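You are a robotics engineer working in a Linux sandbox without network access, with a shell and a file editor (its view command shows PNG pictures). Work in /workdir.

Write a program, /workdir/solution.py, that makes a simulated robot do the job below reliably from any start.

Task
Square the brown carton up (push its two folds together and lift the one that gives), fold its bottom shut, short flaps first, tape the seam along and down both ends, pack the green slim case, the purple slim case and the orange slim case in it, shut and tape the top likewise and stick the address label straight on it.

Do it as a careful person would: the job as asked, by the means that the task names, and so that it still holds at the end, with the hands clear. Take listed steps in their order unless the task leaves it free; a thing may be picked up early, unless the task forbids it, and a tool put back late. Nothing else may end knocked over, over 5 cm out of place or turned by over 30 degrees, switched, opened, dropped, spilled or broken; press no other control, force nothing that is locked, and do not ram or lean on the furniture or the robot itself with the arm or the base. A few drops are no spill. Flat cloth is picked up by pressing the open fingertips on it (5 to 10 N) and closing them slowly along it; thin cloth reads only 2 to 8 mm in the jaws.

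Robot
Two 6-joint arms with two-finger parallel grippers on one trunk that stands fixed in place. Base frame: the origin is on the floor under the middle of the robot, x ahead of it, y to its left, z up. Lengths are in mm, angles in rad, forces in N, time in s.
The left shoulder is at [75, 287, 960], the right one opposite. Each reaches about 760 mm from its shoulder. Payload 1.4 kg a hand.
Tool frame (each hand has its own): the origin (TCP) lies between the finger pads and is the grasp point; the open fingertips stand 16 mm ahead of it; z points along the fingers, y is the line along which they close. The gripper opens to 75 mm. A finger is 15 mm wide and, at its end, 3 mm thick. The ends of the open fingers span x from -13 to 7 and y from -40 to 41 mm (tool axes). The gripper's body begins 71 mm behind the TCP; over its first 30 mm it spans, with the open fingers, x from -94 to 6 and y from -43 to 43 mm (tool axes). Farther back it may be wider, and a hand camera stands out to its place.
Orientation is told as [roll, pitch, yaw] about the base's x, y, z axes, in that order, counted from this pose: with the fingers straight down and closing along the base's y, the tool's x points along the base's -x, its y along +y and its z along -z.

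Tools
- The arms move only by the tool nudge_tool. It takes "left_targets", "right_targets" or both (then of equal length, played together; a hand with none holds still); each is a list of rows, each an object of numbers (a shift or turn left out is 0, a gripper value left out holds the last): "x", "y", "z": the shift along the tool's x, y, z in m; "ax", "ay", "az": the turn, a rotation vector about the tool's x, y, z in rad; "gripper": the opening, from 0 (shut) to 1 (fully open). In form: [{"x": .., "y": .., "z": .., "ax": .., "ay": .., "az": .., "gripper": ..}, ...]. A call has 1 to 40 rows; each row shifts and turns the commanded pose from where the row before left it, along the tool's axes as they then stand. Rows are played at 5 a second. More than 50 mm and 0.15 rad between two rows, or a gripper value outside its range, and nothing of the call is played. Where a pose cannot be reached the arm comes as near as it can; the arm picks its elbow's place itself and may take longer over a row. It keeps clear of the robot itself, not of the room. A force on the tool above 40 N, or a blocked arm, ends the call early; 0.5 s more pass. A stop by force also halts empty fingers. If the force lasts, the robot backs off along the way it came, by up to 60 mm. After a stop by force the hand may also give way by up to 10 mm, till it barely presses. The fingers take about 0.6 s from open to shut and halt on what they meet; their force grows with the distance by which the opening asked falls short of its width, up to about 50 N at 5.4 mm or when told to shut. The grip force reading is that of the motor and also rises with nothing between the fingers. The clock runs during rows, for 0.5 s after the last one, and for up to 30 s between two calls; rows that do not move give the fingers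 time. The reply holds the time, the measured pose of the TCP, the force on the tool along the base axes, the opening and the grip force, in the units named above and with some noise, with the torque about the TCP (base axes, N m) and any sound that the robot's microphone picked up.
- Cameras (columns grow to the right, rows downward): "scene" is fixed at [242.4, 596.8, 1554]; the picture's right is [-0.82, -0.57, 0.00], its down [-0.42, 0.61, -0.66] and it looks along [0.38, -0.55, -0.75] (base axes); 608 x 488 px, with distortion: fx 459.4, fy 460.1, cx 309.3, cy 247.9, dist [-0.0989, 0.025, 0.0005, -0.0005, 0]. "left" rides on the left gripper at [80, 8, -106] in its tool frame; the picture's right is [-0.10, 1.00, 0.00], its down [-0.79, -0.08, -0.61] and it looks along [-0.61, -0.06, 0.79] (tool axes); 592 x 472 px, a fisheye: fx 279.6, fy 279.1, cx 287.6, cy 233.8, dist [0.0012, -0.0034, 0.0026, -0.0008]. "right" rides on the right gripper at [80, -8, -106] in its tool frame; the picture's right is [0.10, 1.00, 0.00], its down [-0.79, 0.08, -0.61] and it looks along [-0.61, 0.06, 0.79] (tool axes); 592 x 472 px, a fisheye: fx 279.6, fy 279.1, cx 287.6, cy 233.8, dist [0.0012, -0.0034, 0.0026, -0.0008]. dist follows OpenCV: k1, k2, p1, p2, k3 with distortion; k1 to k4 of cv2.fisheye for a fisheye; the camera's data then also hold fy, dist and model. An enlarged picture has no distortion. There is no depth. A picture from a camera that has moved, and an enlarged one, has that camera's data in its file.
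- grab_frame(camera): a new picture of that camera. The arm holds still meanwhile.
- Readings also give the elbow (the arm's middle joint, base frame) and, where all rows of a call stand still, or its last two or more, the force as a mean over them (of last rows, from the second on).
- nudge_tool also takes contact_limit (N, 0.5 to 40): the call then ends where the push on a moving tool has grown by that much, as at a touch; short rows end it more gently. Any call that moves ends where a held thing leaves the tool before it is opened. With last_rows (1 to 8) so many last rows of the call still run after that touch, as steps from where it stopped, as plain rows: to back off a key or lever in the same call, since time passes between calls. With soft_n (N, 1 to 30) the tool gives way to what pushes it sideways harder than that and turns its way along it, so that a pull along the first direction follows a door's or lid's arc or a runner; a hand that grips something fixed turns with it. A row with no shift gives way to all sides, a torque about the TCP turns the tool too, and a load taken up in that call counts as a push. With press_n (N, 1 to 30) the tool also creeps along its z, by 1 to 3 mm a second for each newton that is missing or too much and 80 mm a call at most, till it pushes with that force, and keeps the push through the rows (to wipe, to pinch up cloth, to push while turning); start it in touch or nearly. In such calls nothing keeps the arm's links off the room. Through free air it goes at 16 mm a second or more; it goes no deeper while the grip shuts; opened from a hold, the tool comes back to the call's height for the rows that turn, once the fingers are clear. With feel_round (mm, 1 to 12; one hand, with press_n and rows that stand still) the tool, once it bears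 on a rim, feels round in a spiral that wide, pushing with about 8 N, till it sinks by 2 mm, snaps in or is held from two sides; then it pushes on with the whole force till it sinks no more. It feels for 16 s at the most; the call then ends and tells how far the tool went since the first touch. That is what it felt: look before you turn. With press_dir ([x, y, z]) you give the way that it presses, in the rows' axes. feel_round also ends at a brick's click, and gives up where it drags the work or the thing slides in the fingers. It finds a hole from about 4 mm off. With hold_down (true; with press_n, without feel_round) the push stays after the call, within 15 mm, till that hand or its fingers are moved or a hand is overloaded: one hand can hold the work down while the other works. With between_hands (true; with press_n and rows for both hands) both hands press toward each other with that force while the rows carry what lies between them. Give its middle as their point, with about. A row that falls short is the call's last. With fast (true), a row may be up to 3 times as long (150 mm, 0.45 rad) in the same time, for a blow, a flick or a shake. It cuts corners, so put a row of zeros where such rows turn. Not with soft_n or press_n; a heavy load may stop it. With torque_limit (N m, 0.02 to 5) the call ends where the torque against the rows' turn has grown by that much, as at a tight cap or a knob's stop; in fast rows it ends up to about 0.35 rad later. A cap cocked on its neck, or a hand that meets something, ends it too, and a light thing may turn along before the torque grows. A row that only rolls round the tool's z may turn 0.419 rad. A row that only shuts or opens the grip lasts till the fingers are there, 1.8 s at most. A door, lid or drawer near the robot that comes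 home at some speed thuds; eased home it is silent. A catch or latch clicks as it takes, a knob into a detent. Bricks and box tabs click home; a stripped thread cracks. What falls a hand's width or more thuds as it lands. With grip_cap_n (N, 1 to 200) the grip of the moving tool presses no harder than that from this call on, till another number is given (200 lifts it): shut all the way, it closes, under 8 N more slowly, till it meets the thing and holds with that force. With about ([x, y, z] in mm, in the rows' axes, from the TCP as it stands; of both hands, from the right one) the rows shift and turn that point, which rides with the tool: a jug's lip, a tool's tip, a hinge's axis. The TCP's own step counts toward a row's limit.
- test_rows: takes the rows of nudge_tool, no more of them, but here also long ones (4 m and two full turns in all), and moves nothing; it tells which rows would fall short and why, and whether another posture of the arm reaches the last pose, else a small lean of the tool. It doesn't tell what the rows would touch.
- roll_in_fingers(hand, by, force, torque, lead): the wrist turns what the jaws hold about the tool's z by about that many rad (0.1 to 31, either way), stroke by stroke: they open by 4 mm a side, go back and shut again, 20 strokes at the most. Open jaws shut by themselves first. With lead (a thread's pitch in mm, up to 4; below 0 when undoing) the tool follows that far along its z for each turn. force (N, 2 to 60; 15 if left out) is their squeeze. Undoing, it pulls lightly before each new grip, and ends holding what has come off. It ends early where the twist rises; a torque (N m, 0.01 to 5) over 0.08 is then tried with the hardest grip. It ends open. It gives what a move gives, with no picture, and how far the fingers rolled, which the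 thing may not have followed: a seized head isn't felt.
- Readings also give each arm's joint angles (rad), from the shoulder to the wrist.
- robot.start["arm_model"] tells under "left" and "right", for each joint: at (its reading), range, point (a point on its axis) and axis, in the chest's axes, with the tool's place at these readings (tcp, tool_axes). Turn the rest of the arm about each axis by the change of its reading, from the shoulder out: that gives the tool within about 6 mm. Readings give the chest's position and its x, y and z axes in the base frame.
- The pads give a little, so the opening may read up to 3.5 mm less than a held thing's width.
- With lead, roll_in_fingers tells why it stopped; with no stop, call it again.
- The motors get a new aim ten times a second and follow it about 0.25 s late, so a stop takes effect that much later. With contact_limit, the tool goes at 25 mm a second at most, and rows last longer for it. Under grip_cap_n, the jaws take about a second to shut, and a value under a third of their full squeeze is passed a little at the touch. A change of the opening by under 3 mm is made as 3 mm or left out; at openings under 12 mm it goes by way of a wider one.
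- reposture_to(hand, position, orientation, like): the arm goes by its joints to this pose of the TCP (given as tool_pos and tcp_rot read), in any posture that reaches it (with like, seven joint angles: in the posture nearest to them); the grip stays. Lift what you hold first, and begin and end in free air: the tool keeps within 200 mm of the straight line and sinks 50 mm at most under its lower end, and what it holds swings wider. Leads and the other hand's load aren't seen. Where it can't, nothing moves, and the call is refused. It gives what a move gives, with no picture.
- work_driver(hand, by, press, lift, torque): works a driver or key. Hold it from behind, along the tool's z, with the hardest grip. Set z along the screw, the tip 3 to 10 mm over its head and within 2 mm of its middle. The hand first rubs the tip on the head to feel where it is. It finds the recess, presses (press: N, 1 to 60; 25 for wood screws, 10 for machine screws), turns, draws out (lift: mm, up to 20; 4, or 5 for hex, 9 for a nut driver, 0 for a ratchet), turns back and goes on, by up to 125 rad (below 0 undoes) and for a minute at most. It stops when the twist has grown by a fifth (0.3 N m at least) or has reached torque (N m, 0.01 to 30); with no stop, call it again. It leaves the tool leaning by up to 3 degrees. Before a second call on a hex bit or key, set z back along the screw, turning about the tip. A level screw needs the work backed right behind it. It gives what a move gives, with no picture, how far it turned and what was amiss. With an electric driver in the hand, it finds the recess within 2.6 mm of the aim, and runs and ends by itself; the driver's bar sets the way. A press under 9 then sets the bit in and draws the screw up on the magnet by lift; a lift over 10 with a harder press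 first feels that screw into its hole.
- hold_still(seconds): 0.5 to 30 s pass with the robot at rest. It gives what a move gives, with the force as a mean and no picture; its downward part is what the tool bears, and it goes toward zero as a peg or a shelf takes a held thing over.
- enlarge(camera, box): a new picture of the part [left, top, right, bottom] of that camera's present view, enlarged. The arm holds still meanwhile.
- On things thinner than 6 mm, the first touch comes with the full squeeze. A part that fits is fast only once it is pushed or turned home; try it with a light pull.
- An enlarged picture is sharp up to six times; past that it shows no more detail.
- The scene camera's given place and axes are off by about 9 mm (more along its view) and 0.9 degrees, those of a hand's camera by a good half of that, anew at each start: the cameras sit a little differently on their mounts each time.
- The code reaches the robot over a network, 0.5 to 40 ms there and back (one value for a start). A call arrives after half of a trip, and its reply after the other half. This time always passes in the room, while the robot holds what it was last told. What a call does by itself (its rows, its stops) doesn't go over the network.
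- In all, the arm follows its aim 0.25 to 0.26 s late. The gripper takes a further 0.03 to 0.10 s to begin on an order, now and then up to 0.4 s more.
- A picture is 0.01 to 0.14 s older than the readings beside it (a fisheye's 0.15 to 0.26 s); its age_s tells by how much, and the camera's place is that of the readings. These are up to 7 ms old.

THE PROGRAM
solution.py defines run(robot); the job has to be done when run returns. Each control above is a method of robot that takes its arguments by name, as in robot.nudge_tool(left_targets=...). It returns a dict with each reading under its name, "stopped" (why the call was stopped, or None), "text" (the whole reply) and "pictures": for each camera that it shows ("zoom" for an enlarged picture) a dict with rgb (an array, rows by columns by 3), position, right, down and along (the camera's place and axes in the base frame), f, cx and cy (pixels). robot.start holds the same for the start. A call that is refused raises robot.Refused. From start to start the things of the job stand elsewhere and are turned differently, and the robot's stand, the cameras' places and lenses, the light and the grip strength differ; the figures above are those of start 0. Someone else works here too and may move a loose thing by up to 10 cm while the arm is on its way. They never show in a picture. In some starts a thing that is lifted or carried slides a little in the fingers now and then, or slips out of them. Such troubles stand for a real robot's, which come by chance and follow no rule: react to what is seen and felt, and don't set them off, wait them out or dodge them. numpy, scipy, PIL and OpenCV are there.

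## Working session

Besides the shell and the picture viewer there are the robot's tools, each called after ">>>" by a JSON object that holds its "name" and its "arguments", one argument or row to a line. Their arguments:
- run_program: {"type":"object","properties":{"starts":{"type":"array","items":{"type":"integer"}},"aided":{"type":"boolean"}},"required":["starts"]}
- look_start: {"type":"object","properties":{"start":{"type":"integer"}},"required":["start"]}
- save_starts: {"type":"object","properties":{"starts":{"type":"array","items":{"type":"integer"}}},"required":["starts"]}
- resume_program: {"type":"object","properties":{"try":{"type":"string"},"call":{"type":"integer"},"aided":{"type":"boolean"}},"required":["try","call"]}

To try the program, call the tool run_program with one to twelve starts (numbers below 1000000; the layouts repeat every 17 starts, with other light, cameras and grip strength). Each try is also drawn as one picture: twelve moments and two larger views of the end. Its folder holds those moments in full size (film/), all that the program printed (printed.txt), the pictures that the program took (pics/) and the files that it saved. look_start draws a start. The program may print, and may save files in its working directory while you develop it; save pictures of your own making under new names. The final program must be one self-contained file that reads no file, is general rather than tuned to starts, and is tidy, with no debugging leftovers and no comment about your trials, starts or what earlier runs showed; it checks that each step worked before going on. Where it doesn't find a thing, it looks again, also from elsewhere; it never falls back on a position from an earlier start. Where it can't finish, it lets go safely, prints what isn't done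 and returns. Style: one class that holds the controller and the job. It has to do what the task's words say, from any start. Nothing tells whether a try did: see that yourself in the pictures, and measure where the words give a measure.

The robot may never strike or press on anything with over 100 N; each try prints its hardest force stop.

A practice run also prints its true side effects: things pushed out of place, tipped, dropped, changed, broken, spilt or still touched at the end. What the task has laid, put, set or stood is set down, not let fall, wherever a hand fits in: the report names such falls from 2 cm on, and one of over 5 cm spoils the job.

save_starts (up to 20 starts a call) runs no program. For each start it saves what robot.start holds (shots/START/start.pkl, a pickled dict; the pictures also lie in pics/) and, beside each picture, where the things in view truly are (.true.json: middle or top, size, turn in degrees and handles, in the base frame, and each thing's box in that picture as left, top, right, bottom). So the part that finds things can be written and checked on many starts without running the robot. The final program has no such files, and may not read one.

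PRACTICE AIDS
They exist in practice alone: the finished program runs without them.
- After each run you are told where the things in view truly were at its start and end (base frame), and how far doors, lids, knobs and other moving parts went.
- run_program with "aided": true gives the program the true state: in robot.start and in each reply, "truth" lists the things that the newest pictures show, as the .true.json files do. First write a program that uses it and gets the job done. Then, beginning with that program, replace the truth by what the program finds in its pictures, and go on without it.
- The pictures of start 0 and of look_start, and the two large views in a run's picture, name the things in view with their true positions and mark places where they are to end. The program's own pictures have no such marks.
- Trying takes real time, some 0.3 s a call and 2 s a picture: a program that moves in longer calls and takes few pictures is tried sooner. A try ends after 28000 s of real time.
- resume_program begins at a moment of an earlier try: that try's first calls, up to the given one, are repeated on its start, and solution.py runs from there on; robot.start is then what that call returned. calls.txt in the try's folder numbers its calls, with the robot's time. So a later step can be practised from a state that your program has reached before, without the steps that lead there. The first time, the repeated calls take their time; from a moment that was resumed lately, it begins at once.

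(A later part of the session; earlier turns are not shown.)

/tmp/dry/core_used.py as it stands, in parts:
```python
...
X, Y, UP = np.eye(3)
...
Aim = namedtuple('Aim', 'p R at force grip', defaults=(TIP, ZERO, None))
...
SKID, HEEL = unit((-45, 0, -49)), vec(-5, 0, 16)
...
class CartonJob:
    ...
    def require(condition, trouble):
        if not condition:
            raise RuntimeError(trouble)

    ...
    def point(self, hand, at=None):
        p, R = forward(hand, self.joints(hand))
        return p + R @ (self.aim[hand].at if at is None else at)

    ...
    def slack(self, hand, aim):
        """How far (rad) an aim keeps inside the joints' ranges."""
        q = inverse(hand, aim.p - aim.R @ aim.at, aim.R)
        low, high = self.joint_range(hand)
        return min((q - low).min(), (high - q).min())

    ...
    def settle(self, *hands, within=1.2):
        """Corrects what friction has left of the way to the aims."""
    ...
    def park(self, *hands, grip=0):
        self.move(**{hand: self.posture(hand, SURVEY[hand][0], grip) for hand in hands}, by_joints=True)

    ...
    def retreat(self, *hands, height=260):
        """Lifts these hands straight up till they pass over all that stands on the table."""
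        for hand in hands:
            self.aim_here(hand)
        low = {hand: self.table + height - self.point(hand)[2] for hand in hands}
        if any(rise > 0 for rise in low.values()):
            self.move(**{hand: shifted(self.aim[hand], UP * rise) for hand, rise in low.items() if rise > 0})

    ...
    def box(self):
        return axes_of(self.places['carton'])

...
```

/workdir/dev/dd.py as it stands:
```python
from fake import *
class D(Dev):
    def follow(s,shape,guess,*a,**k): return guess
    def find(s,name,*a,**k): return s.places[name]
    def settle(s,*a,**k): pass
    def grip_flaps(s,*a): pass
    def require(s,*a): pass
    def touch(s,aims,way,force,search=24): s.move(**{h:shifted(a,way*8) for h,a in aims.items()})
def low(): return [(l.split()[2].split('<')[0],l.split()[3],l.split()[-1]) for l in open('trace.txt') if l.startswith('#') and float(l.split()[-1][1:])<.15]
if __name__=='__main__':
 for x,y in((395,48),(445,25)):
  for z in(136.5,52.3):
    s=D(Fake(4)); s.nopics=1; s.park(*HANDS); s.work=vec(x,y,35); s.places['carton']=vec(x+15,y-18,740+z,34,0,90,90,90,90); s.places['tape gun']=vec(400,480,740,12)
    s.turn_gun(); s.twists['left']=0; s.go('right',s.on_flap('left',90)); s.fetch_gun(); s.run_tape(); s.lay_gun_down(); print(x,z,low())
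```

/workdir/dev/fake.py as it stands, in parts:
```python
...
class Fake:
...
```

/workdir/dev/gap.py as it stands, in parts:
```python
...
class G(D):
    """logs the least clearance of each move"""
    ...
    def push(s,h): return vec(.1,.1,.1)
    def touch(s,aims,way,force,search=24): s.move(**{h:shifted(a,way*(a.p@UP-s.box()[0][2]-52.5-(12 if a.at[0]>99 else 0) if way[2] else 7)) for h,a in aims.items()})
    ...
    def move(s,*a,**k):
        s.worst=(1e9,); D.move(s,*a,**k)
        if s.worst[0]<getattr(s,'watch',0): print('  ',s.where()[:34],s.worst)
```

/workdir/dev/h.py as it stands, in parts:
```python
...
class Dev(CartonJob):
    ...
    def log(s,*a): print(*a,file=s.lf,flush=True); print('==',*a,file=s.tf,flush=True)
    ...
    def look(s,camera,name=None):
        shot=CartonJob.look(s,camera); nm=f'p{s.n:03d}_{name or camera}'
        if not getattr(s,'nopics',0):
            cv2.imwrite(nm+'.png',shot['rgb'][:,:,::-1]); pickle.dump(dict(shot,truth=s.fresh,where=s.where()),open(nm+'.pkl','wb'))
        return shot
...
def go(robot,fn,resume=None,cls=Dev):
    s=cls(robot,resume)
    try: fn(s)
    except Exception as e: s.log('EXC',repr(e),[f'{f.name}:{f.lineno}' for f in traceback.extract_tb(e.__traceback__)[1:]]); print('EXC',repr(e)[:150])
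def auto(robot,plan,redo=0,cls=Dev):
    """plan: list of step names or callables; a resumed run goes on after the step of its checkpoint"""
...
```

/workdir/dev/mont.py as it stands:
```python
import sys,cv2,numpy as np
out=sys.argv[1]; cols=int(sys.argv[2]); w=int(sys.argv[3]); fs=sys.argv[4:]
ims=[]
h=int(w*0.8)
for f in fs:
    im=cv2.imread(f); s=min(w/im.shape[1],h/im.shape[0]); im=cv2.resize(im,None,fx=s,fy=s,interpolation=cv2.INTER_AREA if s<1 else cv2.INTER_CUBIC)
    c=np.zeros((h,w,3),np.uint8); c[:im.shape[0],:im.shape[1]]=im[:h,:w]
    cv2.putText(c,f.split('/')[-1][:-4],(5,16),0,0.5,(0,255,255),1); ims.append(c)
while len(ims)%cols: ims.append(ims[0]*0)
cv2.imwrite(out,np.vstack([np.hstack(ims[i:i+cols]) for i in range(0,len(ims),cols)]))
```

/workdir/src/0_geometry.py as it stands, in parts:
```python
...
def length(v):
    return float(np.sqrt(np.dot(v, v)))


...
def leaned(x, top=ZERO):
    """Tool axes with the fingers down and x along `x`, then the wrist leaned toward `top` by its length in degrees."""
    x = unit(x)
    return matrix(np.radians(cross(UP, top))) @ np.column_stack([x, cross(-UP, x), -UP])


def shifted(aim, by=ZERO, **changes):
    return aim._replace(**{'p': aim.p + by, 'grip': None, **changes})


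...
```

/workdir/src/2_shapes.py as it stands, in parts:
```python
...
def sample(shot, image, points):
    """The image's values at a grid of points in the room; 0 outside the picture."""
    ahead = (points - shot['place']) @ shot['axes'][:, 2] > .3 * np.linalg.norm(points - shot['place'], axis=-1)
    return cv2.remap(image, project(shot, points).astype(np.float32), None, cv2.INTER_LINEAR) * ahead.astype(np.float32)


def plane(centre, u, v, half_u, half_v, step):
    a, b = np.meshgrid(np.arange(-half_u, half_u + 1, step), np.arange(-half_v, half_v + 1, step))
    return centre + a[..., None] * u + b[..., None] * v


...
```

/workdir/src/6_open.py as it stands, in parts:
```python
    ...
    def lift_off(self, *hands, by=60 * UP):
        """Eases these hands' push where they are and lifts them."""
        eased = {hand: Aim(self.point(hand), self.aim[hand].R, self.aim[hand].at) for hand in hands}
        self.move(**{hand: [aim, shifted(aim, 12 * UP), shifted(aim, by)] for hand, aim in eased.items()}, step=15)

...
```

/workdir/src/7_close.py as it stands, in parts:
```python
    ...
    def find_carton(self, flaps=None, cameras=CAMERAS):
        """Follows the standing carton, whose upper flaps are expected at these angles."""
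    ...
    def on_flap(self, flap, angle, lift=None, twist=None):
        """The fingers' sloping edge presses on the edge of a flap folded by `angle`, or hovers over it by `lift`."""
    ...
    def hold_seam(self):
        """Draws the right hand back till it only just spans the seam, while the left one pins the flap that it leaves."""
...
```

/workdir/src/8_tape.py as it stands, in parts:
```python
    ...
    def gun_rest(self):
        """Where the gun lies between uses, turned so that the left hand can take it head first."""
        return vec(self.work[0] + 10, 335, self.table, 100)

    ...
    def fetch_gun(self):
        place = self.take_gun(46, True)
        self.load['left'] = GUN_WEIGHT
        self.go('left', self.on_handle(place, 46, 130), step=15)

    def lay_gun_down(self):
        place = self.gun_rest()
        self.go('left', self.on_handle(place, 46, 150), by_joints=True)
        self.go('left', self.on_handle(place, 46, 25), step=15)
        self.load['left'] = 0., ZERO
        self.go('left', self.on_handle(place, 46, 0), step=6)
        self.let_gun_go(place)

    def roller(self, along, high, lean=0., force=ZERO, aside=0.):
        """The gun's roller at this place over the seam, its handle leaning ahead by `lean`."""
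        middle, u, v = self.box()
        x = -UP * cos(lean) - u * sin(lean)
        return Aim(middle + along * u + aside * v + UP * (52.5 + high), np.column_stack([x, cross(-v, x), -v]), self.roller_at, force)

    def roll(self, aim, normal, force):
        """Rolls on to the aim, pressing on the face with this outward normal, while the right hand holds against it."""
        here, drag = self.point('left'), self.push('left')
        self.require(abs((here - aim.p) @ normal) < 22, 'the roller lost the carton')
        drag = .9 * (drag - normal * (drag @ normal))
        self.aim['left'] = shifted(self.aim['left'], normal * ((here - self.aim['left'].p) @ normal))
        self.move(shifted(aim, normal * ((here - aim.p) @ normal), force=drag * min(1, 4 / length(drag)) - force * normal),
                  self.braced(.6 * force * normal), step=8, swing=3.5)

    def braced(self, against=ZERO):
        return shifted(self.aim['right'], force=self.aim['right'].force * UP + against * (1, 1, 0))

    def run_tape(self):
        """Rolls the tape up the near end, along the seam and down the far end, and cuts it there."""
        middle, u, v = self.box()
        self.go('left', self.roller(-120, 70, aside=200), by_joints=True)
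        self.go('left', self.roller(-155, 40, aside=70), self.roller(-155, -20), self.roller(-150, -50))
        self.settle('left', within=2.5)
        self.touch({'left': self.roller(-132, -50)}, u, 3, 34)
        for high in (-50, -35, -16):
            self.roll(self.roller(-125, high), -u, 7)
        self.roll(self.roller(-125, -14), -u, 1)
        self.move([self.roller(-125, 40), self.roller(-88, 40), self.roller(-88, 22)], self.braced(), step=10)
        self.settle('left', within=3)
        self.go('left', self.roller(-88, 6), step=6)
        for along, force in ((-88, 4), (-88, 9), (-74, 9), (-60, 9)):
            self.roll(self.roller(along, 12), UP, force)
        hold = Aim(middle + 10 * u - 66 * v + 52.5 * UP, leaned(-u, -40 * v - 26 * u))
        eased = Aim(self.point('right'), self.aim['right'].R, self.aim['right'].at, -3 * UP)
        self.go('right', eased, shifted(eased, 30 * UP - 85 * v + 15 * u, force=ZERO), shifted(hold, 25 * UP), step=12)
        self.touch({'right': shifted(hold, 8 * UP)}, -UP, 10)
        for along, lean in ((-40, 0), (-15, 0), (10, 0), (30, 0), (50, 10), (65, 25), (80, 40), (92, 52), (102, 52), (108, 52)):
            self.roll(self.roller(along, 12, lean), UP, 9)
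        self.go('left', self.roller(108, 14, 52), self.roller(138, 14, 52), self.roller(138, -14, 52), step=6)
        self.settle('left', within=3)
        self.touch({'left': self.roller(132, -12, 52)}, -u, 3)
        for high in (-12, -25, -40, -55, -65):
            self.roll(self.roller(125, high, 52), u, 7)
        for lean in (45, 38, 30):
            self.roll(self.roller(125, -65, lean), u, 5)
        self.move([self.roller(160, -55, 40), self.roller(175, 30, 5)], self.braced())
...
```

```bash
cd /workdir && dev/T 079_start4 312 500 | cut -c1-150; grep -c "heard" runs/079_start4/trace.txt; grep heard runs/079_start4/trace.txt | tr -d '\n '; ls runs/079_start4/; python3 -c "
from PIL import Image
im=Image.open('runs/079_start4/film.png'); print(im.size); w,h=im.size; im.crop((0,h*3//5-60,w,h)).save('dev/a.png')"
```

```text
#312 roll l p[483,62,934] e[-2,1,0] r[0,1,-1] F[1,1,-9] g22 m0.38
#312 roll r p[447,-27,929] e[-2,1,1] r[0,0,1] F[0,0,-10] g0 m0.81
    roll [79,2,8] [1,0,-9] [9,-64,2] ['rip']
#313 roll l p[493,67,935] e[-3,1,1] r[0,1,0] F[1,0,-9] g22 m0.34
#313 roll r p[447,-27,929] e[-2,1,1] r[0,0,1] F[0,0,-10] g0 m0.81
    roll [90,2,8] [1,0,-9] [9,-64,2] []
  #314>> heard: rip
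#314 roll l p[502,70,935] e[-4,0,0] r[0,1,-1] F[1,0,-9] g22 m0.33
#314 roll r p[447,-26,929] e[-1,1,1] r[0,0,1] F[0,0,-10] g0 m0.81
    roll [99,2,9] [1,0,-9] [9,-64,3] ['rip']
#315 roll l p[534,85,906] e[23,12,-29] r[2,-4,1] F[0,-1,-5] g22 m0.32
#315 roll r p[447,-27,929] e[-2,1,1] r[0,0,1] F[0,0,-10] g0 m0.81
    roll [134,1,-20] [0,-1,-5] [8,-64,3] []
#316 run_tape l p[535,85,919] e[-3,0,6] r[0,0,-1] F[0,0,-1] g22 m0.30
#321 touch l p[532,83,904] e[3,2,-11] r[0,1,1] F[0,0,2] g22 m0.31
#322 touch l p[527,85,908] e[-5,3,-7] r[0,1,-1] F[-2,-2,1] g22 m0.31
  #323>> heard: rip
#323 roll l p[472,64,928] e[-57,-17,14] r[-3,13,-7] F[-1,1,3] g22 m0.31
#323 roll r p[466,-39,914] e[17,-11,-14] r[-5,-3,-2] F[1,2,-7] g0 m0.81
    roll [69,8,2] [0,1,3] [21,-83,-13] ['rip']
== EXC RuntimeError('the roller lost the carton') ['main:90', 'run_tape:1218', '_ro:100', 'roll:1184', 'require:503']
15
#289>>heard:rip#290>>heard:rip#291>>heard:rip#298>>heard:rip#299>>heard:rip#300>>heard:rip#306>>heard:rip#307>>heard:rip#308>>heard:rip#309>>heard:rip#310>>heard:rip#311>>heard:rip#312>>heard:rip#314>>heard:rip#323>>heard:ripcalls.txt
ck264.pk
ck276.pk
ck278.pk
core_used.py
film
film.png
log.txt
p171_left.pkl
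p171_left.png
p172_right.pkl
p172_right.png
p173_scene.pkl
p173_scene.png
p192_left.pkl
p192_left.png
p193_right.pkl
p193_right.png
p194_scene.pkl
p194_scene.png
p209_scene.pkl
p209_scene.png
p210_right.pkl
p210_right.png
p224_scene.pkl
p224_scene.png
p225_left.pkl
p225_left.png
p233_left.pkl
p233_left.png
p234_right.pkl
p234_right.png
p235_scene.pkl
p235_scene.png
p251_scene.pkl
p251_scene.png
p252_left.pkl
p252_left.png
p263_scene.pkl
p263_scene.png
p264_left.pkl
p264_left.png
p265_left.pkl
p265_left.png
p266_right.pkl
p266_right.png
p267_scene.pkl
p267_scene.png
p269_left.pkl
p269_left.png
p270_right.pkl
p270_right.png
p271_scene.pkl
p271_scene.png
p277_scene.pkl
p277_scene.png
p278_left.pkl
p278_left.png
pics
printed.txt
solution.py
trace.txt
(1280, 1000)
```

View /workdir/dev/a.png

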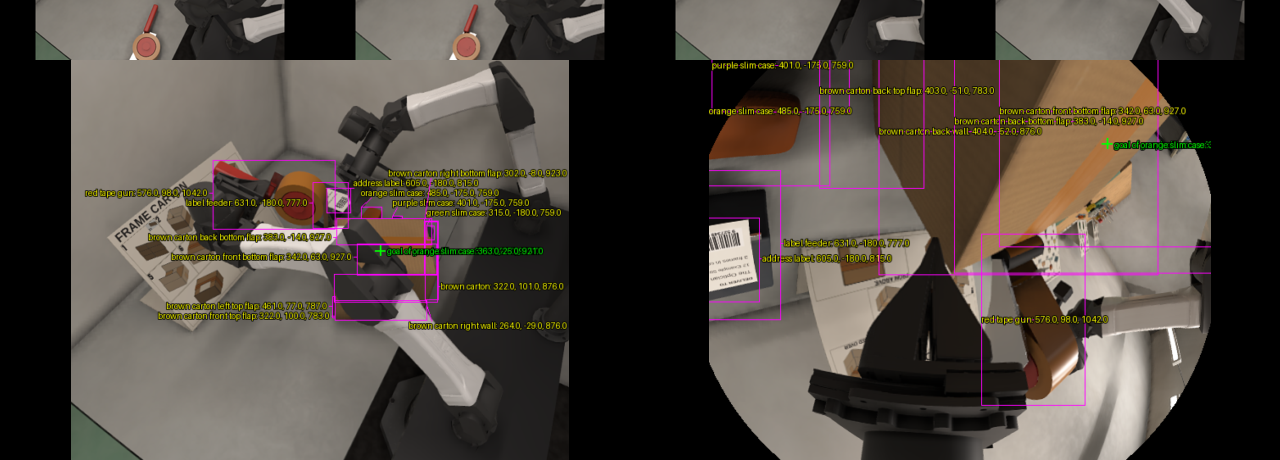

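```bash
cd /workdir && python3 - <<'EOF'
p='src/8_tape.py'; t=open(p).read()
old=t[t.index("    def roll(self"):]
new='''    def roll(self, aim, normal, force):
        """Rolls on to the aim, pressing on the face with this outward normal, while the right hand holds against it."""
        here, drag = self.point('left'), self.push('left')
        self.require(abs((here - aim.p) @ normal) < 22, 'the roller lost the carton')
        drag = .9 * (drag - normal * (drag @ normal))
        self.aim['left'] = shifted(self.aim['left'], normal * ((here - self.aim['left'].p) @ normal))
        self.move(shifted(aim, normal * ((here - aim.p) @ normal), force=drag * min(1, 4 / length(drag)) - force * normal),
                  self.braced(.8 * force * normal), step=8, swing=3.5)

    def braced(self, against=ZERO):
        return shifted(self.aim['right'], force=self.aim['right'].force * UP + against * (1, 1, 0))

    def run_tape(self):
        """Rolls the tape up the near end, along the seam and down the far end, and cuts it there."""
        middle, u, v = self.box()
        self.go('left', self.roller(-120, 70, aside=200), by_joints=True)
        self.go('left', self.roller(-155, 40, aside=70), self.roller(-155, -20), self.roller(-150, -50))
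        self.settle('left', within=2.5)
        self.touch({'left': self.roller(-132, -50)}, u, 3, 34)
        for high in (-50, -35, -16):
            self.roll(self.roller(-125, high), -u, 7)
        self.roll(self.roller(-125, -14), -u, 1)
        self.move([self.roller(-125, 40), self.roller(-88, 40), self.roller(-88, 22)], self.braced(), step=10)
        self.settle('left', within=3)
        self.go('left', self.roller(-88, 6), step=6)
        for along, force in ((-88, 4), (-88, 9), (-74, 9), (-60, 9)):
            self.roll(self.roller(along, 12), UP, force)
        self.lift_off('right', by=40 * UP - 110 * v + 15 * u)
        for along, lean in ((-40, 0), (-15, 0), (10, 0), (30, 0), (50, 10), (65, 26), (78, 42), (88, 55)):
            self.roll(self.roller(along, 12, lean), UP, 9)
        hook = Aim(middle - 113.5 * u - 10 * v + 52.5 * UP, leaned(-u, -15 * v), HEEL + 26 * SKID)
        self.go('right', shifted(hook, 60 * UP - 60 * v), shifted(hook, 25 * UP))
        self.touch({'right': shifted(hook, 10 * UP)}, -UP, 6, 34)
        for along in (96, 104):
            self.roll(self.roller(along, 12, 55), UP, 9)
        self.go('left', self.roller(138, 14, 55), self.roller(138, -22, 55), step=6)
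        self.settle('left', within=3)
        self.touch({'left': self.roller(132, -22, 55)}, -u, 3)
        for high, force in ((-22, 5), (-22, 7), (-36, 7), (-50, 7), (-62, 7)):
            self.roll(self.roller(125, high, 55), u, force)
        for lean in (45, 38, 30):
            self.roll(self.roller(125, -62, lean), u, 5)
        self.move([self.roller(160, -55, 40), self.roller(175, 30, 5)], self.braced())
        self.lift_off('right', by=80 * UP - 60 * v)
        self.park('right')
        self.go('left', self.roller(0, 70), self.roller(-100, 70, aside=150))
'''
open(p,'w').write(t.replace(old,new))
EOF
dev/py /dev/stdin <<'EOF'
from gap import *
for x,y,psi in((410,35,23),(455,35,28)):
  for z in(136.5,52.3):
    s=G(Fake(4)); s.nopics=1; s.park(*HANDS); s.work=vec(x,y,psi); s.places['carton']=vec(x,y,740+z,psi,0,90,90,90,90); s.places['tape gun']=s.gun_rest()
    s.twists['left']=0; s.go('right',s.on_flap('left',90)); print(x,z); s.watch=25; s.hold_seam(); s.fetch_gun(); s.run_tape(); s.lay_gun_down(); print(sorted(set(low())))
EOF
```

```text
410 136.5
   roll:1187<_ro:100<run_tape:1207 (17, 'head', 'rail', 369, 317)
   lift_off:880<run_tape:1208 (21, 'head', 'rail', 362, 311)
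[('lift_off:880', 'r', 'm0.03'), ('lift_off:880', 'r', 'm0.08'), ('roll:1187', 'r', 'm0.03')]
410 52.3
   roll:1187<_ro:100<run_tape:1207 (18, 'head', 'rail', 369, 317)
   lift_off:880<run_tape:1208 (22, 'head', 'rail', 363, 311)
[]
455 136.5
   roll:1187<_ro:100<run_tape:1207 (16, 'head', 'rail', 370, 317)
   lift_off:880<run_tape:1208 (18, 'head', 'rail', 364, 311)
[('hold_seam:1105', 'r', 'm0.09'), ('hold_seam:1106', 'r', 'm0.09'), ('lift_off:880', 'r', 'm-0.09'), ('lift_off:880', 'r', 'm-0.27'), ('r', 'p[462,65,929]', 'm-0.22'), ('roll:1187', 'r', 'm-0.27'), ('roll:1187', 'r', 'm0.09'), ('run_tape:1203', 'r', 'm0.09')]
455 52.3
   roll:1187<_ro:100<run_tape:1207 (16, 'head', 'rail', 370, 317)
   lift_off:880<run_tape:1208 (22, 'head', 'rail', 364, 311)
[('lift_off:880', 'r', 'm-0.25'), ('roll:1187', 'r', 'm-0.25')]
```

>>> {"name": "resume_program", "arguments": {
  "try": "079_start4",
  "call": 264,
  "aided": true
}}

```text
start 4: the program ran to its end; ended at 548 s after 82 calls; force stops 0; side effects: none; picture: runs/080_start4/film.png
truly, at the start (base frame, mm): brown carton middle [435.0, 235.0, 742.0], turned -90.0 degrees; green slim case middle [317.0, -175.0, 759.0], turned -90.0 degrees; brown carton inside top [390.0, 235.0, 828.0], turned -90.0 degrees; purple slim case middle [401.0, -175.0, 759.0], turned -90.0 degrees; orange slim case middle [485.0, -175.0, 759.0], turned -90.0 degrees; address label middle [605.0, -180.0, 815.0], turned -90.0 degrees; brown carton right bottom flap middle [345.0, 40.0, 745.0], turned to -0.0 degrees (shut 90.0, open 0.0); brown carton back bottom flap middle [341.0, 65.0, 752.0], turned to 0.0 degrees (shut 90.0, open 0.0); brown carton back wall middle [435.0, 65.0, 752.0], turned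 to 178.0 degrees (shut 90.0, open 0.0); brown carton front bottom flap middle [341.0, 235.0, 742.0], turned to 0.0 degrees (shut 90.0, open 0.0); brown carton left bottom flap middle [345.0, 260.0, 749.0], turned to 0.0 degrees (shut 90.0, open 0.0); brown carton back top flap middle [529.0, 65.0, 752.0], turned to 0.0 degrees (shut 90.0, open 0.0); brown carton left wall middle [435.0, 260.0, 749.0], turned to 2.0 degrees (shut 90.0, open 0.0); label feeder middle [631.0, -180.0, 777.0], turned -90.0 degrees; brown carton front top flap middle [529.0, 235.0, 742.0], turned to 0.0 degrees (shut 90.0, open 0.0); brown carton left top flap middle [525.0, 260.0, 749.0], turned to 0.0 degrees (shut 90.0, open 0.0)
truly, at the end (base frame, mm): brown carton middle [366.0, 122.0, 876.0], turned -154.0 degrees; green slim case middle [317.0, -175.0, 759.0], turned -90.0 degrees; brown carton inside top [405.0, 45.0, 921.0], turned -154.0 degrees; purple slim case middle [401.0, -175.0, 759.0], turned -90.0 degrees; orange slim case middle [485.0, -175.0, 759.0], turned -90.0 degrees; address label middle [605.0, -180.0, 815.0], turned -90.0 degrees; red tape gun middle [363.0, 416.0, 769.0], turned 100.0 degrees; brown carton right wall middle [305.0, -5.0, 876.0], turned to 89.8 degrees (shut 90.0, open 0.0); brown carton right bottom flap middle [343.0, 14.0, 923.0], turned to 90.0 degrees (shut 90.0, open 0.0); brown carton back bottom flap middle [424.0, 5.0, 927.0], turned to 90.2 degrees (shut 90.0, open 0.0); brown carton back wall middle [443.0, -34.0, 876.0], turned to 90.2 degrees (shut 90.0, open 0.0); brown carton front bottom flap middle [386.0, 84.0, 927.0], turned to 90.2 degrees (shut 90.0, open 0.0); brown carton right top flap middle [305.0, -5.0, 787.0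], turned to 1.1 degrees (shut 90.0, open 0.0); brown carton front top flap middle [367.0, 121.0, 783.0], turned to 1.2 degrees (shut 90.0, open 0.0); brown carton back top flap middle [443.0, -33.0, 783.0], turned to 1.3 degrees (shut 90.0, open 0.0); brown carton left bottom flap middle [466.0, 75.0, 923.0], turned to 90.0 degrees (shut 90.0, open 0.0)
truly, parts that move: brown carton right bottom flap turns from 90 (shut) to 0 (open) degrees: -0 at the start, -0 to 125.3 on the way, 90 at the end; brown carton back bottom flap turns from 90 (shut) to 0 (open) degrees: 0 at the start, 0 to 90.3 on the way, 90.2 at the end; brown carton back wall turns from 90 (shut) to 0 (open) degrees: 178 at the start, 88.3 to 178 on the way, 90.2 at the end; brown carton front bottom flap turns from 90 (shut) to 0 (open) degrees: 0 at the start, -1.4 to 90.3 on the way, 90.2 at the end; brown carton left bottom flap turns from 90 (shut) to 0 (open) degrees: 0 at the start, 0 to 120.1 on the way, 90 at the end; brown carton back top flap turns from 90 (shut) to 0 (open) degrees: 0 at the start, -1.4 to 10.6 on the way, 1.3 at the end; brown carton left wall turns from 90 (shut) to 0 (open) degrees: 2 at the start, 2 to 91.7 on the way, 89.8 at the end; brown carton front top flap turns from 90 (shut) to 0 (open) degrees: 0 at the start, -3.5 to 4.4 on the way, 1.2 at the end
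```

```bash
cd /workdir && dev/L; dev/T 080_start4 300 500 | cut -c1-150 | grep -v "spot\|take_gun\|slide_gun\|let_gun\|come_to\| roll [lr] \|fold\|park\|CK\|>> heard"
```

```text
--- 080_start4
resumed ('079_start4', 264) 0.66
CK 276 fetch_gun TRUE [415,33,876,23] B l90 r90 f90 b84 sq90 T l0 r1 f0 b10 t443
gun centre [42,-15,-7] (45,-16,0) handle ['[-52,2,-8]'] (-46,0,0) w 21.8
CK 278 inhand TRUE [415,33,876,23] B l90 r90 f90 b84 sq90 T l0 r1 f0 b10 t443
CK 335 run_tape TRUE [405,44,876,26] B l90 r90 f90 b90 sq90 T l0 r1 f1 b10 t532
gun centre [43,-19,-6] (45,-16,0) handle ['[-51,-3,-5]'] (-46,0,0) w 21.8
CK 337 inhand TRUE [405,44,876,26] B l90 r90 f90 b90 sq90 T l0 r1 f1 b10 t532
CK 343 lay_gun_down TRUE [405,44,876,26] B l90 r90 f90 b90 sq90 T l0 r1 f1 b10 t548
CK 346 see TRUE [405,44,876,26] B l90 r90 f90 b90 sq90 T l0 r1 f1 b1 t548
#300 lift_off r p[466,-26,972] e[1,1,3] r[0,0,0] F[0,0,-1] g0 m0.01
    roll [-44,0,10] [1,1,-9] [26,-72,45] ['rip']
    roll [-14,1,10] [1,0,-9] [26,-72,45] ['rip']
    roll [11,-1,10] [1,1,-8] [26,-72,45] ['rip']
    roll [29,0,9] [1,1,-9] [27,-72,45] ['rip']
    roll [60,3,9] [0,-1,-9] [26,-72,45] ['rip']
    roll [65,0,7] [0,0,-9] [26,-72,45] ['rip']
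    roll [79,-1,7] [1,0,-9] [27,-72,45] ['rip']
    roll [86,-1,9] [1,0,-9] [27,-72,45] []
#309 run_tape r p[316,-26,952] e[2,2,1] r[0,0,0] F[0,0,0] g0 m0.32
#310 touch r p[316,-26,934] e[3,2,2] r[0,-1,0] F[0,0,0] g0 m0.39
#311 touch r p[315,-26,929] e[2,2,1] r[0,-1,0] F[0,0,0] g0 m0.41
#312 touch r p[315,-26,924] e[2,1,1] r[0,-1,0] F[0,0,0] g0 m0.43
#313 touch r p[315,-26,922] e[2,2,5] r[0,-1,0] F[0,0,-2] g0 m0.45
#314 touch r p[315,-32,921] e[1,-4,-1] r[-1,-1,0] F[0,1,-6] g0 m0.43
    roll [92,-1,10] [1,0,-9] [-113,-14,-5] ['rip']
    roll [105,0,9] [1,0,-9] [-114,-14,-6] []
#317 run_tape l p[536,87,909] e[-2,2,5] r[0,0,-1] F[0,-1,-1] g22 m0.29
#320 touch l p[531,84,890] e[2,3,-15] r[0,2,1] F[0,0,2] g22 m0.30
#321 touch l p[527,81,890] e[2,2,-15] r[0,2,1] F[0,0,3] g22 m0.30
#322 touch l p[526,79,888] e[6,3,-17] r[0,2,1] F[0,0,3] g22 m0.31
#323 touch l p[518,82,901] e[-8,3,-4] r[0,2,-1] F[-2,-2,1] g22 m0.30
    roll [118,3,-32] [-5,-1,3] [-123,-17,-6] ['rip']
    roll [119,0,-29] [-7,-1,4] [-123,-17,-5] []
    roll [120,-1,-30] [-7,0,2] [-123,-17,-5] []
    roll [119,-1,-35] [-8,-1,0] [-123,-17,-5] []
    roll [118,1,-57] [-7,-1,-1] [-123,-17,-5] []
    roll [116,1,-75] [-5,0,2] [-122,-17,-5] []
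    roll [118,2,-69] [-5,-1,3] [-124,-17,-5] ['snap']
    roll [121,0,-60] [-5,-1,2] [-124,-17,-5] []
#332 run_tape l p[574,101,954] e[2,1,-3] r[0,1,0] F[-1,0,1] g22 m0.43
#332 run_tape r p[315,-32,922] e[1,-5,0] r[-2,-1,0] F[0,1,-6] g0 m0.43
#333 lift_off r p[339,-86,999] e[0,1,-3] r[0,1,0] F[0,0,2] g0 m0.09
#335 run_tape l p[261,123,1004] e[2,0,8] r[-1,-1,-1] F[1,-2,-2] g22 m0.55
== gun centre [43,-19,-6] (45,-16,0) handle ['[-51,-3,-5]'] (-46,0,0) w 21.8
#338 lay_gun_down l p[388,379,911] e[1,-1,-1] r[-1,1,0] F[0,0,1] g22 m0.42
#339 lay_gun_down l p[384,381,786] e[-3,0,-1] r[0,0,0] F[0,0,1] g22 m0.49
#340 lay_gun_down l p[384,379,762] e[-3,-1,-1] r[-1,1,0] F[0,0,0] g22 m0.49
```

```bash
cd /workdir && cat > solution.py <<'EOF'
import sys; sys.path.insert(0,'/workdir/dev')
from h import *
def unfold(s,shot,name):
    m,u,v=s.box(); top=m+52.5*UP; o=[]
    for c,a,hl in((top-113.5*u-50*UP,UP,50),(top,u,114),(top+113.5*u-50*UP,-UP,50)):
        g=plane(c,a,v,hl,88,.5); o.append(np.dstack([sample(shot,shot['rgb'][:,:,k].astype(np.float32),g) for k in(2,1,0)]))
    cv2.imwrite(name+'.png',np.hstack(o).astype(np.uint8))
def chk(s):
    s.find_carton((90,90,90,90)); m,u,v=s.box(); top=m+52.5*UP
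    unfold(s,s.look('scene'),'u0')
    a=Aim(top+135*u+100*v+20*UP,leaned(u+.5*v,10*v)); s.go('left',shifted(a,60*UP),by_joints=True); s.go('left',a,rest=2); s.log('slack',s.slack('left',a)); unfold(s,s.look('left'),'u1'); s.retreat('left'); s.park('left')
    a=Aim(top-125*u-100*v+20*UP,leaned(-u-.5*v,-10*v)); s.go('right',shifted(a,60*UP),by_joints=True); s.go('right',a,rest=2); s.log('slack',s.slack('right',a)); unfold(s,s.look('right'),'u2'); s.retreat('right'); s.park('right')
def run(robot): auto(robot,[0]*14+[chk])
EOF
```

```text
(no output)
```

>>> {"name": "resume_program", "arguments": {
  "try": "080_start4",
  "call": 346,
  "aided": true
}}

```text
start 4: the program ran to its end; ended at 571 s after 14 calls; force stops 0; side effects: none; picture: runs/081_start4/film.png
truly, at the start (base frame, mm): brown carton middle [435.0, 235.0, 742.0], turned -90.0 degrees; green slim case middle [317.0, -175.0, 759.0], turned -90.0 degrees; brown carton inside top [390.0, 235.0, 828.0], turned -90.0 degrees; purple slim case middle [401.0, -175.0, 759.0], turned -90.0 degrees; orange slim case middle [485.0, -175.0, 759.0], turned -90.0 degrees; address label middle [605.0, -180.0, 815.0], turned -90.0 degrees; brown carton right bottom flap middle [345.0, 40.0, 745.0], turned to -0.0 degrees (shut 90.0, open 0.0); brown carton back bottom flap middle [341.0, 65.0, 752.0], turned to 0.0 degrees (shut 90.0, open 0.0); brown carton back wall middle [435.0, 65.0, 752.0], turned to 178.0 degrees (shut 90.0, open 0.0); brown carton front bottom flap middle [341.0, 235.0, 742.0], turned to 0.0 degrees (shut 90.0, open 0.0); brown carton left bottom flap middle [345.0, 260.0, 749.0], turned to 0.0 degrees (shut 90.0, open 0.0); brown carton back top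 flap middle [529.0, 65.0, 752.0], turned to 0.0 degrees (shut 90.0, open 0.0); brown carton left wall middle [435.0, 260.0, 749.0], turned to 2.0 degrees (shut 90.0, open 0.0); label feeder middle [631.0, -180.0, 777.0], turned -90.0 degrees; brown carton front top flap middle [529.0, 235.0, 742.0], turned to 0.0 degrees (shut 90.0, open 0.0); brown carton left top flap middle [525.0, 260.0, 749.0], turned to 0.0 degrees (shut 90.0, open 0.0)
truly, at the end (base frame, mm): brown carton middle [370.0, 119.0, 876.0], turned -155.0 degrees; green slim case middle [317.0, -175.0, 759.0], turned -90.0 degrees; brown carton inside top [406.0, 40.0, 921.0], turned -155.0 degrees; purple slim case middle [401.0, -175.0, 759.0], turned -90.0 degrees; orange slim case middle [485.0, -175.0, 759.0], turned -90.0 degrees; address label middle [605.0, -180.0, 815.0], turned -90.0 degrees; red tape gun middle [366.0, 424.0, 769.0], turned 99.0 degrees; brown carton right wall middle [304.0, -7.0, 876.0], turned to 89.8 degrees (shut 90.0, open 0.0); brown carton right bottom flap middle [344.0, 11.0, 923.0], turned to 89.9 degrees (shut 90.0, open 0.0); brown carton back bottom flap middle [424.0, 0.0, 927.0], turned to 89.8 degrees (shut 90.0, open 0.0); brown carton back wall middle [442.0, -39.0, 876.0], turned to 90.2 degrees (shut 90.0, open 0.0); brown carton front bottom flap middle [388.0, 79.0, 927.0], turned to 90.2 degrees (shut 90.0, open 0.0); brown carton right top flap middle [305.0, -7.0, 787.0], turned to 1.1 degrees (shut 90.0, open 0.0); brown carton front top flap middle [370.0, 118.0, 783.0], turned to 1.1 degrees (shut 90.0, open 0.0); brown carton back top flap middle [442.0, -39.0, 783.0], turned to 0.6 degrees (shut 90.0, open 0.0); brown carton left bottom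 flap middle [468.0, 68.0, 923.0], turned to 89.9 degrees (shut 90.0, open 0.0)
truly, parts that move: brown carton right bottom flap turns from 90 (shut) to 0 (open) degrees: -0 at the start, -0 to 90 on the way, 89.9 at the end; brown carton back bottom flap turns from 90 (shut) to 0 (open) degrees: 0 at the start, 0 to 89.8 on the way, 89.8 at the end; brown carton back wall turns from 90 (shut) to 0 (open) degrees: 178 at the start, 90.2 to 178 on the way, 90.2 at the end; brown carton front bottom flap turns from 90 (shut) to 0 (open) degrees: 0 at the start, 0 to 90.3 on the way, 90.2 at the end; brown carton left bottom flap turns from 90 (shut) to 0 (open) degrees: 0 at the start, 0 to 90 on the way, 89.9 at the end; brown carton back top flap turns from 90 (shut) to 0 (open) degrees: 0 at the start, 0 to 0.6 on the way, 0.6 at the end; brown carton left wall turns from 90 (shut) to 0 (open) degrees: 2 at the start, 2 to 89.8 on the way, 89.8 at the end; brown carton front top flap turns from 90 (shut) to 0 (open) degrees: 0 at the start, 0 to 4 on the way, 1.1 at the end
```

```bash
cd /workdir && dev/L; python3 dev/mont.py dev/a.png 2 750 runs/081_start4/u?.png runs/081_start4/p35*_left.png
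```

```text
--- 081_start4
resumed ('080_start4', 346) 1.11
slack 0.07058504132225307
slack 0.1926735856746491
CK 360 chk TRUE [406,40,876,24] B l90 r90 f90 b90 sq90 T l0 r1 f1 b1 t571
```

View /workdir/dev/a.png

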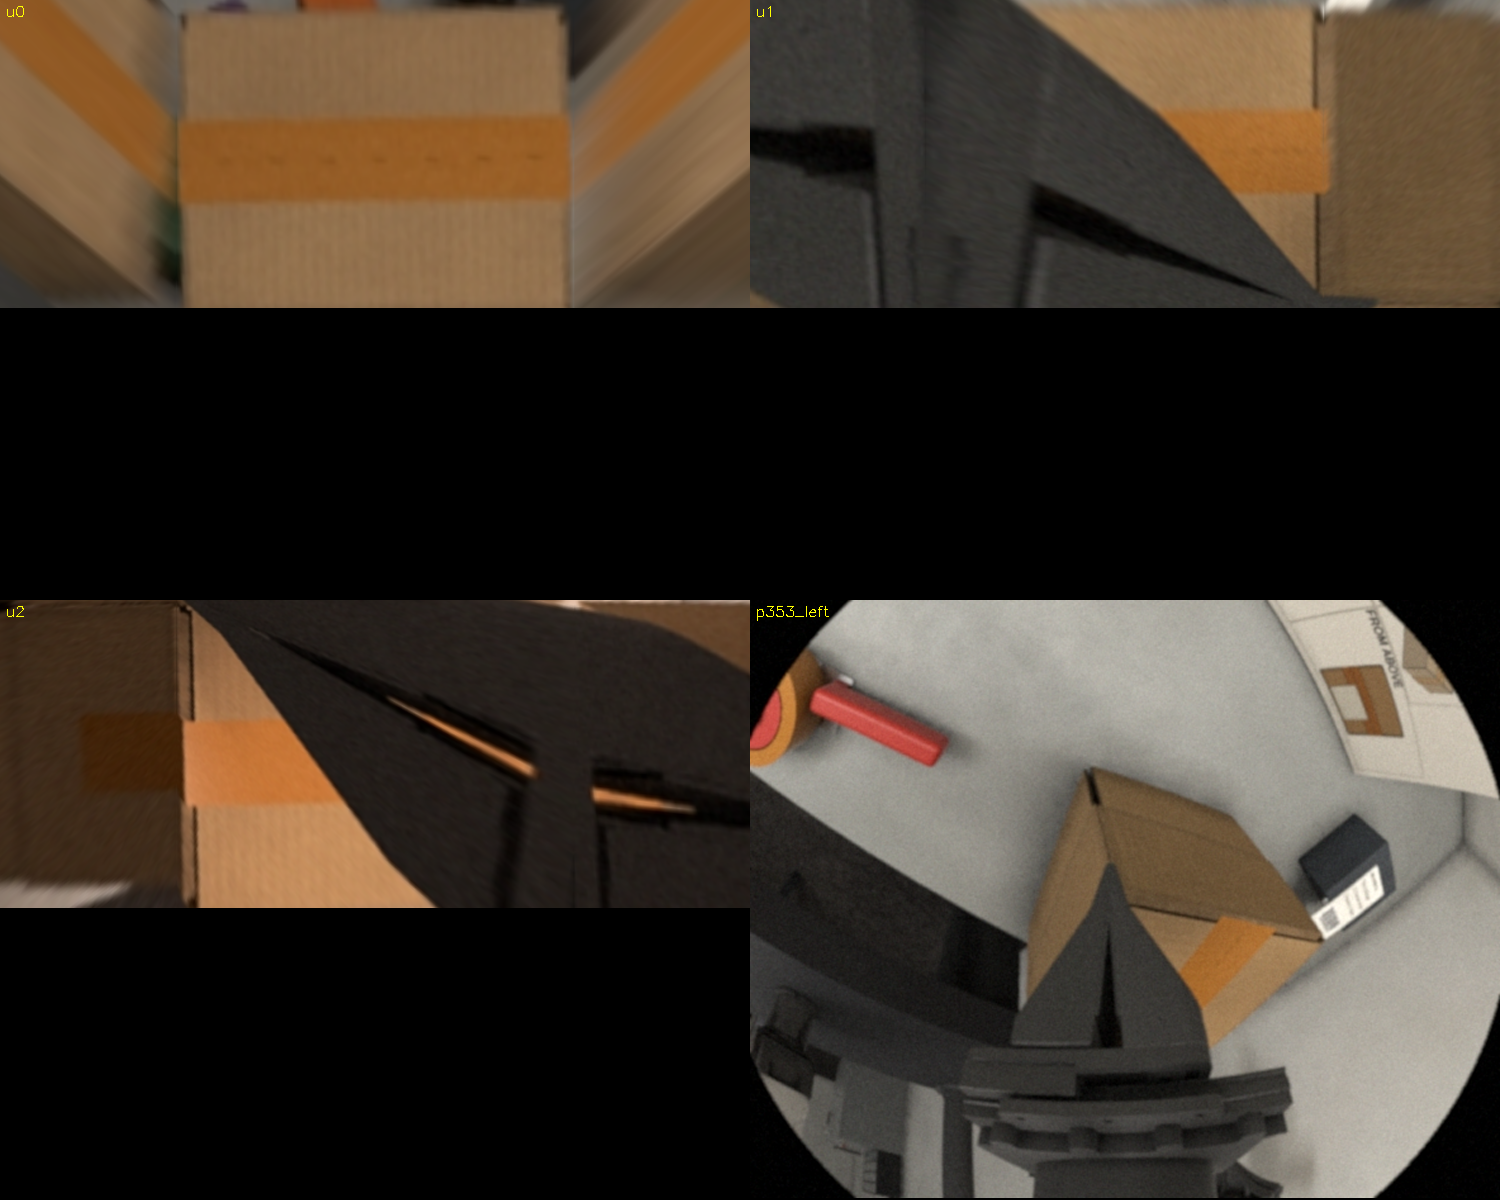

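```bash
cd /workdir && sed 's/  */ /g' runs/064_start4/log.txt | cut -c1-120 | grep -v "^#" | head -40
```

```text
180 top [89.5 -3. 1.5] F [ 0.8 0.7 -8.5] []
181 top [93.2 -1.5 1.2] F [ 1. 1. -8.9] []
182 top [101.9 -0.1 0.9] F [ 0.8 0.7 -9.1] []
183 top [126.7 2.7 -30.8] F [-0.2 -0.2 -4.2] ['rip']
184 edge [129.4 -0.4 -2. ] F [ 0.1 0.1 -1.8] []
185 edge [133.1 -1.4 -9.3] F [ 0.1 0.3 -0.7] []
186 touch [114.9 1.3 -21. ] F [-0.9 0.2 1.9] []
187 far [110.9 0.7 -18.3] F [-6.2 0.4 3.1] ['rip']
188 far [109.4 0.4 -13. ] F [-6.8 0.4 3.1] []
189 far [108.9 -0.4 -17.9] F [-7.2 0.3 2. ] []
190 far [108.7 -1. -26.9] F [-7.3 0.4 0.9] ['rip']
191 far [108.8 -0.7 -34.9] F [-7.4 0.3 -0.5] []
192 far [108.8 -0.2 -41.6] F [-7.6 -0.1 -2.4] []
193 far [109. 0.8 -63. ] F [-7. -0.3 -2. ] ['rip']
194 far [108.8 0.6 -70.7] F [-7.1 -0.5 -2. ] []
195 lean [111. -0.6 -80.2] F [-4.6 0.3 1.2] []
196 lean [112.4 2.2 -70.1] F [-5.1 -0.2 2. ] ['snap']
197 away [156.5 -2. -45.3] F [ 0.2 0.3 -1.6] []
199 away [180. -3.7 39.2] F [-0.1 0.3 -1. ] []
all t300 [382. -17.2 876. ] psi 16 l 90 r 90 f 90 b 90 sq 90 tilt 90
204 down [-21.6 4.9 3.2] F [-0.3 0.3 -2.8] []
205 again [-18.9 1.3 0.6] F [-0.5 0.6 -8.5] ['rip']
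206 again [ 0.8 -2.2 0.5] F [ 0.3 1.5 -8.9] ['rip']
207 again [35.9 0.5 0.3] F [ 0.6 0.9 -9.5] ['rip']
208 up [43.3 -3.8 49.6] F [ 0.2 -0.4 -1.3] []
209 up [44.5 -5. 76.9] F [-0.2 1. -0.2] []
210 up [ 45. -5.3 110.1] F [-0.1 0.5 -0.8] ['snap']
211 up [ 44.6 -4.2 141.8] F [ 0. -0.1 -1.3] []
212 up [ 44.8 -3.9 172. ] F [ 0. -0.2 -1.3] []
213 away [-93.8 199.5 129.2] F [ 0.5 -3.4 -3.2] []
```

```bash
cd /workdir && grep heard runs/080_start4/trace.txt | tr -d '\n '; echo; dev/T 080_start4 295 331 | grep " l p" | cut -c1-100; grep -rh "heard" runs/06[1-4]*/log.txt runs/07*/trace.txt | sed 's/.*heard/heard/' | sort | uniq -c
```

```text
#289>>heard:rip#290>>heard:rip#291>>heard:rip#297>>heard:rip#298>>heard:rip#299>>heard:rip#301>>heard:rip#302>>heard:rip#303>>heard:rip#304>>heard:rip#305>>heard:rip#306>>heard:rip#307>>heard:rip#315>>heard:rip#324>>heard:rip#330>>heard:snap
#295 run_tape l p[337,-13,942] e[5,-4,10] r[-1,-1,0] F[0,0,-1] g22 m0.64
#296 roll l p[329,-5,937] e[-3,3,-6] r[1,1,0] F[0,-1,-4] g22 m0.68
#297 roll l p[333,-10,938] e[1,-2,2] r[0,0,0] F[0,0,-9] g22 m0.66
#298 roll l p[337,-8,937] e[-8,-6,-1] r[-1,2,-1] F[0,1,-8] g22 m0.68
#299 roll l p[350,0,937] e[-8,-3,0] r[-1,2,-1] F[1,1,-10] g22 m0.69
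#301 roll l p[373,10,937] e[-4,-2,-1] r[-1,2,0] F[1,1,-9] g22 m0.72
#302 roll l p[399,23,936] e[0,1,0] r[0,1,0] F[1,1,-9] g22 m0.75
#303 roll l p[423,31,936] e[1,-1,0] r[0,1,0] F[0,1,-8] g22 m0.77
#304 roll l p[439,40,936] e[-1,0,0] r[0,1,0] F[0,1,-9] g22 m0.72
#305 roll l p[466,55,935] e[8,7,0] r[0,-1,1] F[0,0,-9] g22 m0.59
#306 roll l p[471,55,934] e[0,0,-2] r[0,0,0] F[1,0,-9] g22 m0.46
#307 roll l p[485,60,934] e[1,0,0] r[0,0,0] F[1,0,-9] g22 m0.38
#308 roll l p[491,63,935] e[-1,-2,1] r[0,1,0] F[1,0,-9] g22 m0.33
#315 roll l p[497,65,936] e[-3,-2,0] r[0,1,0] F[1,1,-9] g22 m0.33
#316 roll l p[508,71,936] e[1,0,-1] r[0,0,0] F[1,1,-9] g22 m0.32
#317 run_tape l p[536,87,909] e[-2,2,5] r[0,0,-1] F[0,-1,-1] g22 m0.29
#320 touch l p[531,84,890] e[2,3,-15] r[0,2,1] F[0,0,2] g22 m0.30
#321 touch l p[527,81,890] e[2,2,-15] r[0,2,1] F[0,0,3] g22 m0.30
#322 touch l p[526,79,888] e[6,3,-17] r[0,2,1] F[0,0,3] g22 m0.31
#323 touch l p[518,82,901] e[-8,3,-4] r[0,2,-1] F[-2,-2,1] g22 m0.30
#324 roll l p[519,79,894] e[-1,2,-10] r[0,3,0] F[-4,-3,3] g22 m0.31
#325 roll l p[521,77,897] e[1,0,-7] r[-1,2,0] F[-6,-3,4] g22 m0.31
#326 roll l p[522,77,896] e[1,-1,6] r[-1,1,1] F[-7,-4,2] g22 m0.31
#327 roll l p[521,76,892] e[-1,-2,15] r[-1,1,1] F[-7,-4,0] g22 m0.31
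#328 roll l p[519,77,869] e[-1,0,5] r[-1,1,1] F[-6,-4,-1] g22 m0.31
#329 roll l p[518,77,851] e[-2,1,-13] r[0,2,0] F[-4,-2,2] g22 m0.33
#330 roll l p[519,79,858] e[1,2,-7] r[-1,2,1] F[-4,-3,3] g22 m0.36
#331 roll l p[523,78,867] e[3,1,2] r[-1,2,1] F[-4,-3,2] g22 m0.38
     17 heard: rip
      1 heard: rip, rip
      2 heard: snap
```

```bash
cd /workdir && python3 - <<'EOF'
p='src/8_tape.py'; t=open(p).read()
old=t[t.index("    def run_tape(self)"):]
new='''    def on_carton(self, hand):
        """The hand's point along the seam, across it and over the top."""
        middle, u, v = self.box()
        return (self.point(hand) - middle - 52.5 * UP) @ np.column_stack([u, v, UP])

    def tape_near_end(self):
        """Sets the roller on the near end and rolls it up to the edge."""
        u = self.box()[1]
        self.go('left', self.roller(-120, 70, aside=200), by_joints=True)
        self.go('left', self.roller(-155, 40, aside=70), self.roller(-155, -20), self.roller(-150, -50))
        self.settle('left', within=2.5)
        self.touch({'left': self.roller(-132, -50)}, u, 3, 34)
        for high in (-50, -35, -16):
            self.roll(self.roller(-125, high), -u, 7)
        self.roll(self.roller(-125, -14), -u, 1)

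    def tape_seam(self):
        """Rolls along the seam; the right hand makes way, and then hooks over the near edge as a stop."""
        middle, u, v = self.box()
        self.move([self.roller(-125, 40), self.roller(-88, 40), self.roller(-88, 22)], self.braced(), step=10)
        self.settle('left', within=3)
        self.go('left', self.roller(-88, 6), step=6)
        for along, force in ((-88, 4), (-88, 9), (-74, 9), (-60, 9)):
            self.roll(self.roller(along, 12), UP, force)
        self.lift_off('right', by=40 * UP - 130 * v + 15 * u)
        for along, lean in ((-40, 0), (-15, 0), (10, 0), (30, 0), (50, 10), (65, 26), (78, 42), (88, 52)):
            self.roll(self.roller(along, 12, lean), UP, 9)
        hook = Aim(middle - 113.5 * u - 10 * v + 52.5 * UP, leaned(-u, -15 * v), HEEL + 26 * SKID)
        self.go('right', shifted(hook, 60 * UP - 60 * v), shifted(hook, 25 * UP))
        self.touch({'right': shifted(hook, 10 * UP)}, -UP, 6, 34)

    def tape_far_end(self):
        """Rolls over the far edge and down that end, where leaning the gun back cuts the tape."""
        u = self.box()[1]
        for along in range(96, 130, 5):
            if self.on_carton('left')[2] > 0:
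                self.roll(self.roller(along, 12, 52), UP, 9)
        self.go('left', self.roller(135, -14, 52), step=6)
        self.touch({'left': self.roller(132, -14, 52)}, -u, 3)
        for high in (-14, -14, -14, -14):
            self.roll(self.roller(125, high, 52), u, 7)
            if self.on_carton('left')[2] > -18:
                break
        for high in (-24, -34, -44, -54, -62):
            self.roll(self.roller(125, high, 52), u, 7)
        for lean in (45, 38, 30):
            self.roll(self.roller(125, -62, lean), u, 5)

    def leave_far_end(self):
        v = self.box()[2]
        self.move([self.roller(160, -55, 40), self.roller(175, 30, 5)], self.braced())
        self.lift_off('right', by=80 * UP - 60 * v)
        self.park('right')
        self.go('left', self.roller(0, 70), self.roller(-100, 70, aside=150))
'''
open(p,'w').write(t.replace(old,new))
EOF
cat >> dev/h.py <<'EOF'
def unfold(s,shot,name):
    m,u,v=s.box(); top=m+52.5*UP; o=[]
    for c,a,hl in((top-113.5*u-50*UP,UP,50),(top,u,114),(top+113.5*u-50*UP,-UP,50)):
        g=plane(c,a,v,hl,88,1); o.append(np.dstack([sample(shot,shot['rgb'][:,:,k].astype(np.float32),g) for k in(2,1,0)]))
    cv2.imwrite(name+'.png',np.hstack(o).astype(np.uint8))
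def chk(s):
    s.find_carton((90,90,90,90)); m,u,v=s.box(); top=m+52.5*UP
    unfold(s,s.look('scene'),'u0')
    a=Aim(top+135*u+100*v+20*UP,leaned(u+.5*v,10*v)); s.go('left',shifted(a,60*UP),by_joints=True); s.go('left',a,rest=2); unfold(s,s.look('left'),'u1'); s.retreat('left'); s.park('left')
    a=Aim(top-125*u-100*v+20*UP,leaned(-u-.5*v,-10*v)); s.go('right',shifted(a,60*UP),by_joints=True); s.go('right',a,rest=2); unfold(s,s.look('right'),'u2'); s.retreat('right'); s.park('right')
EOF
cat > solution.py <<'EOF'
import sys; sys.path.insert(0,'/workdir/dev')
from h import *
def run(robot): auto(robot,[0]*8+['fetch_gun','tape_near_end','tape_seam','tape_far_end','leave_far_end','lay_gun_down',chk])
EOF
```

```text
(no output)
```

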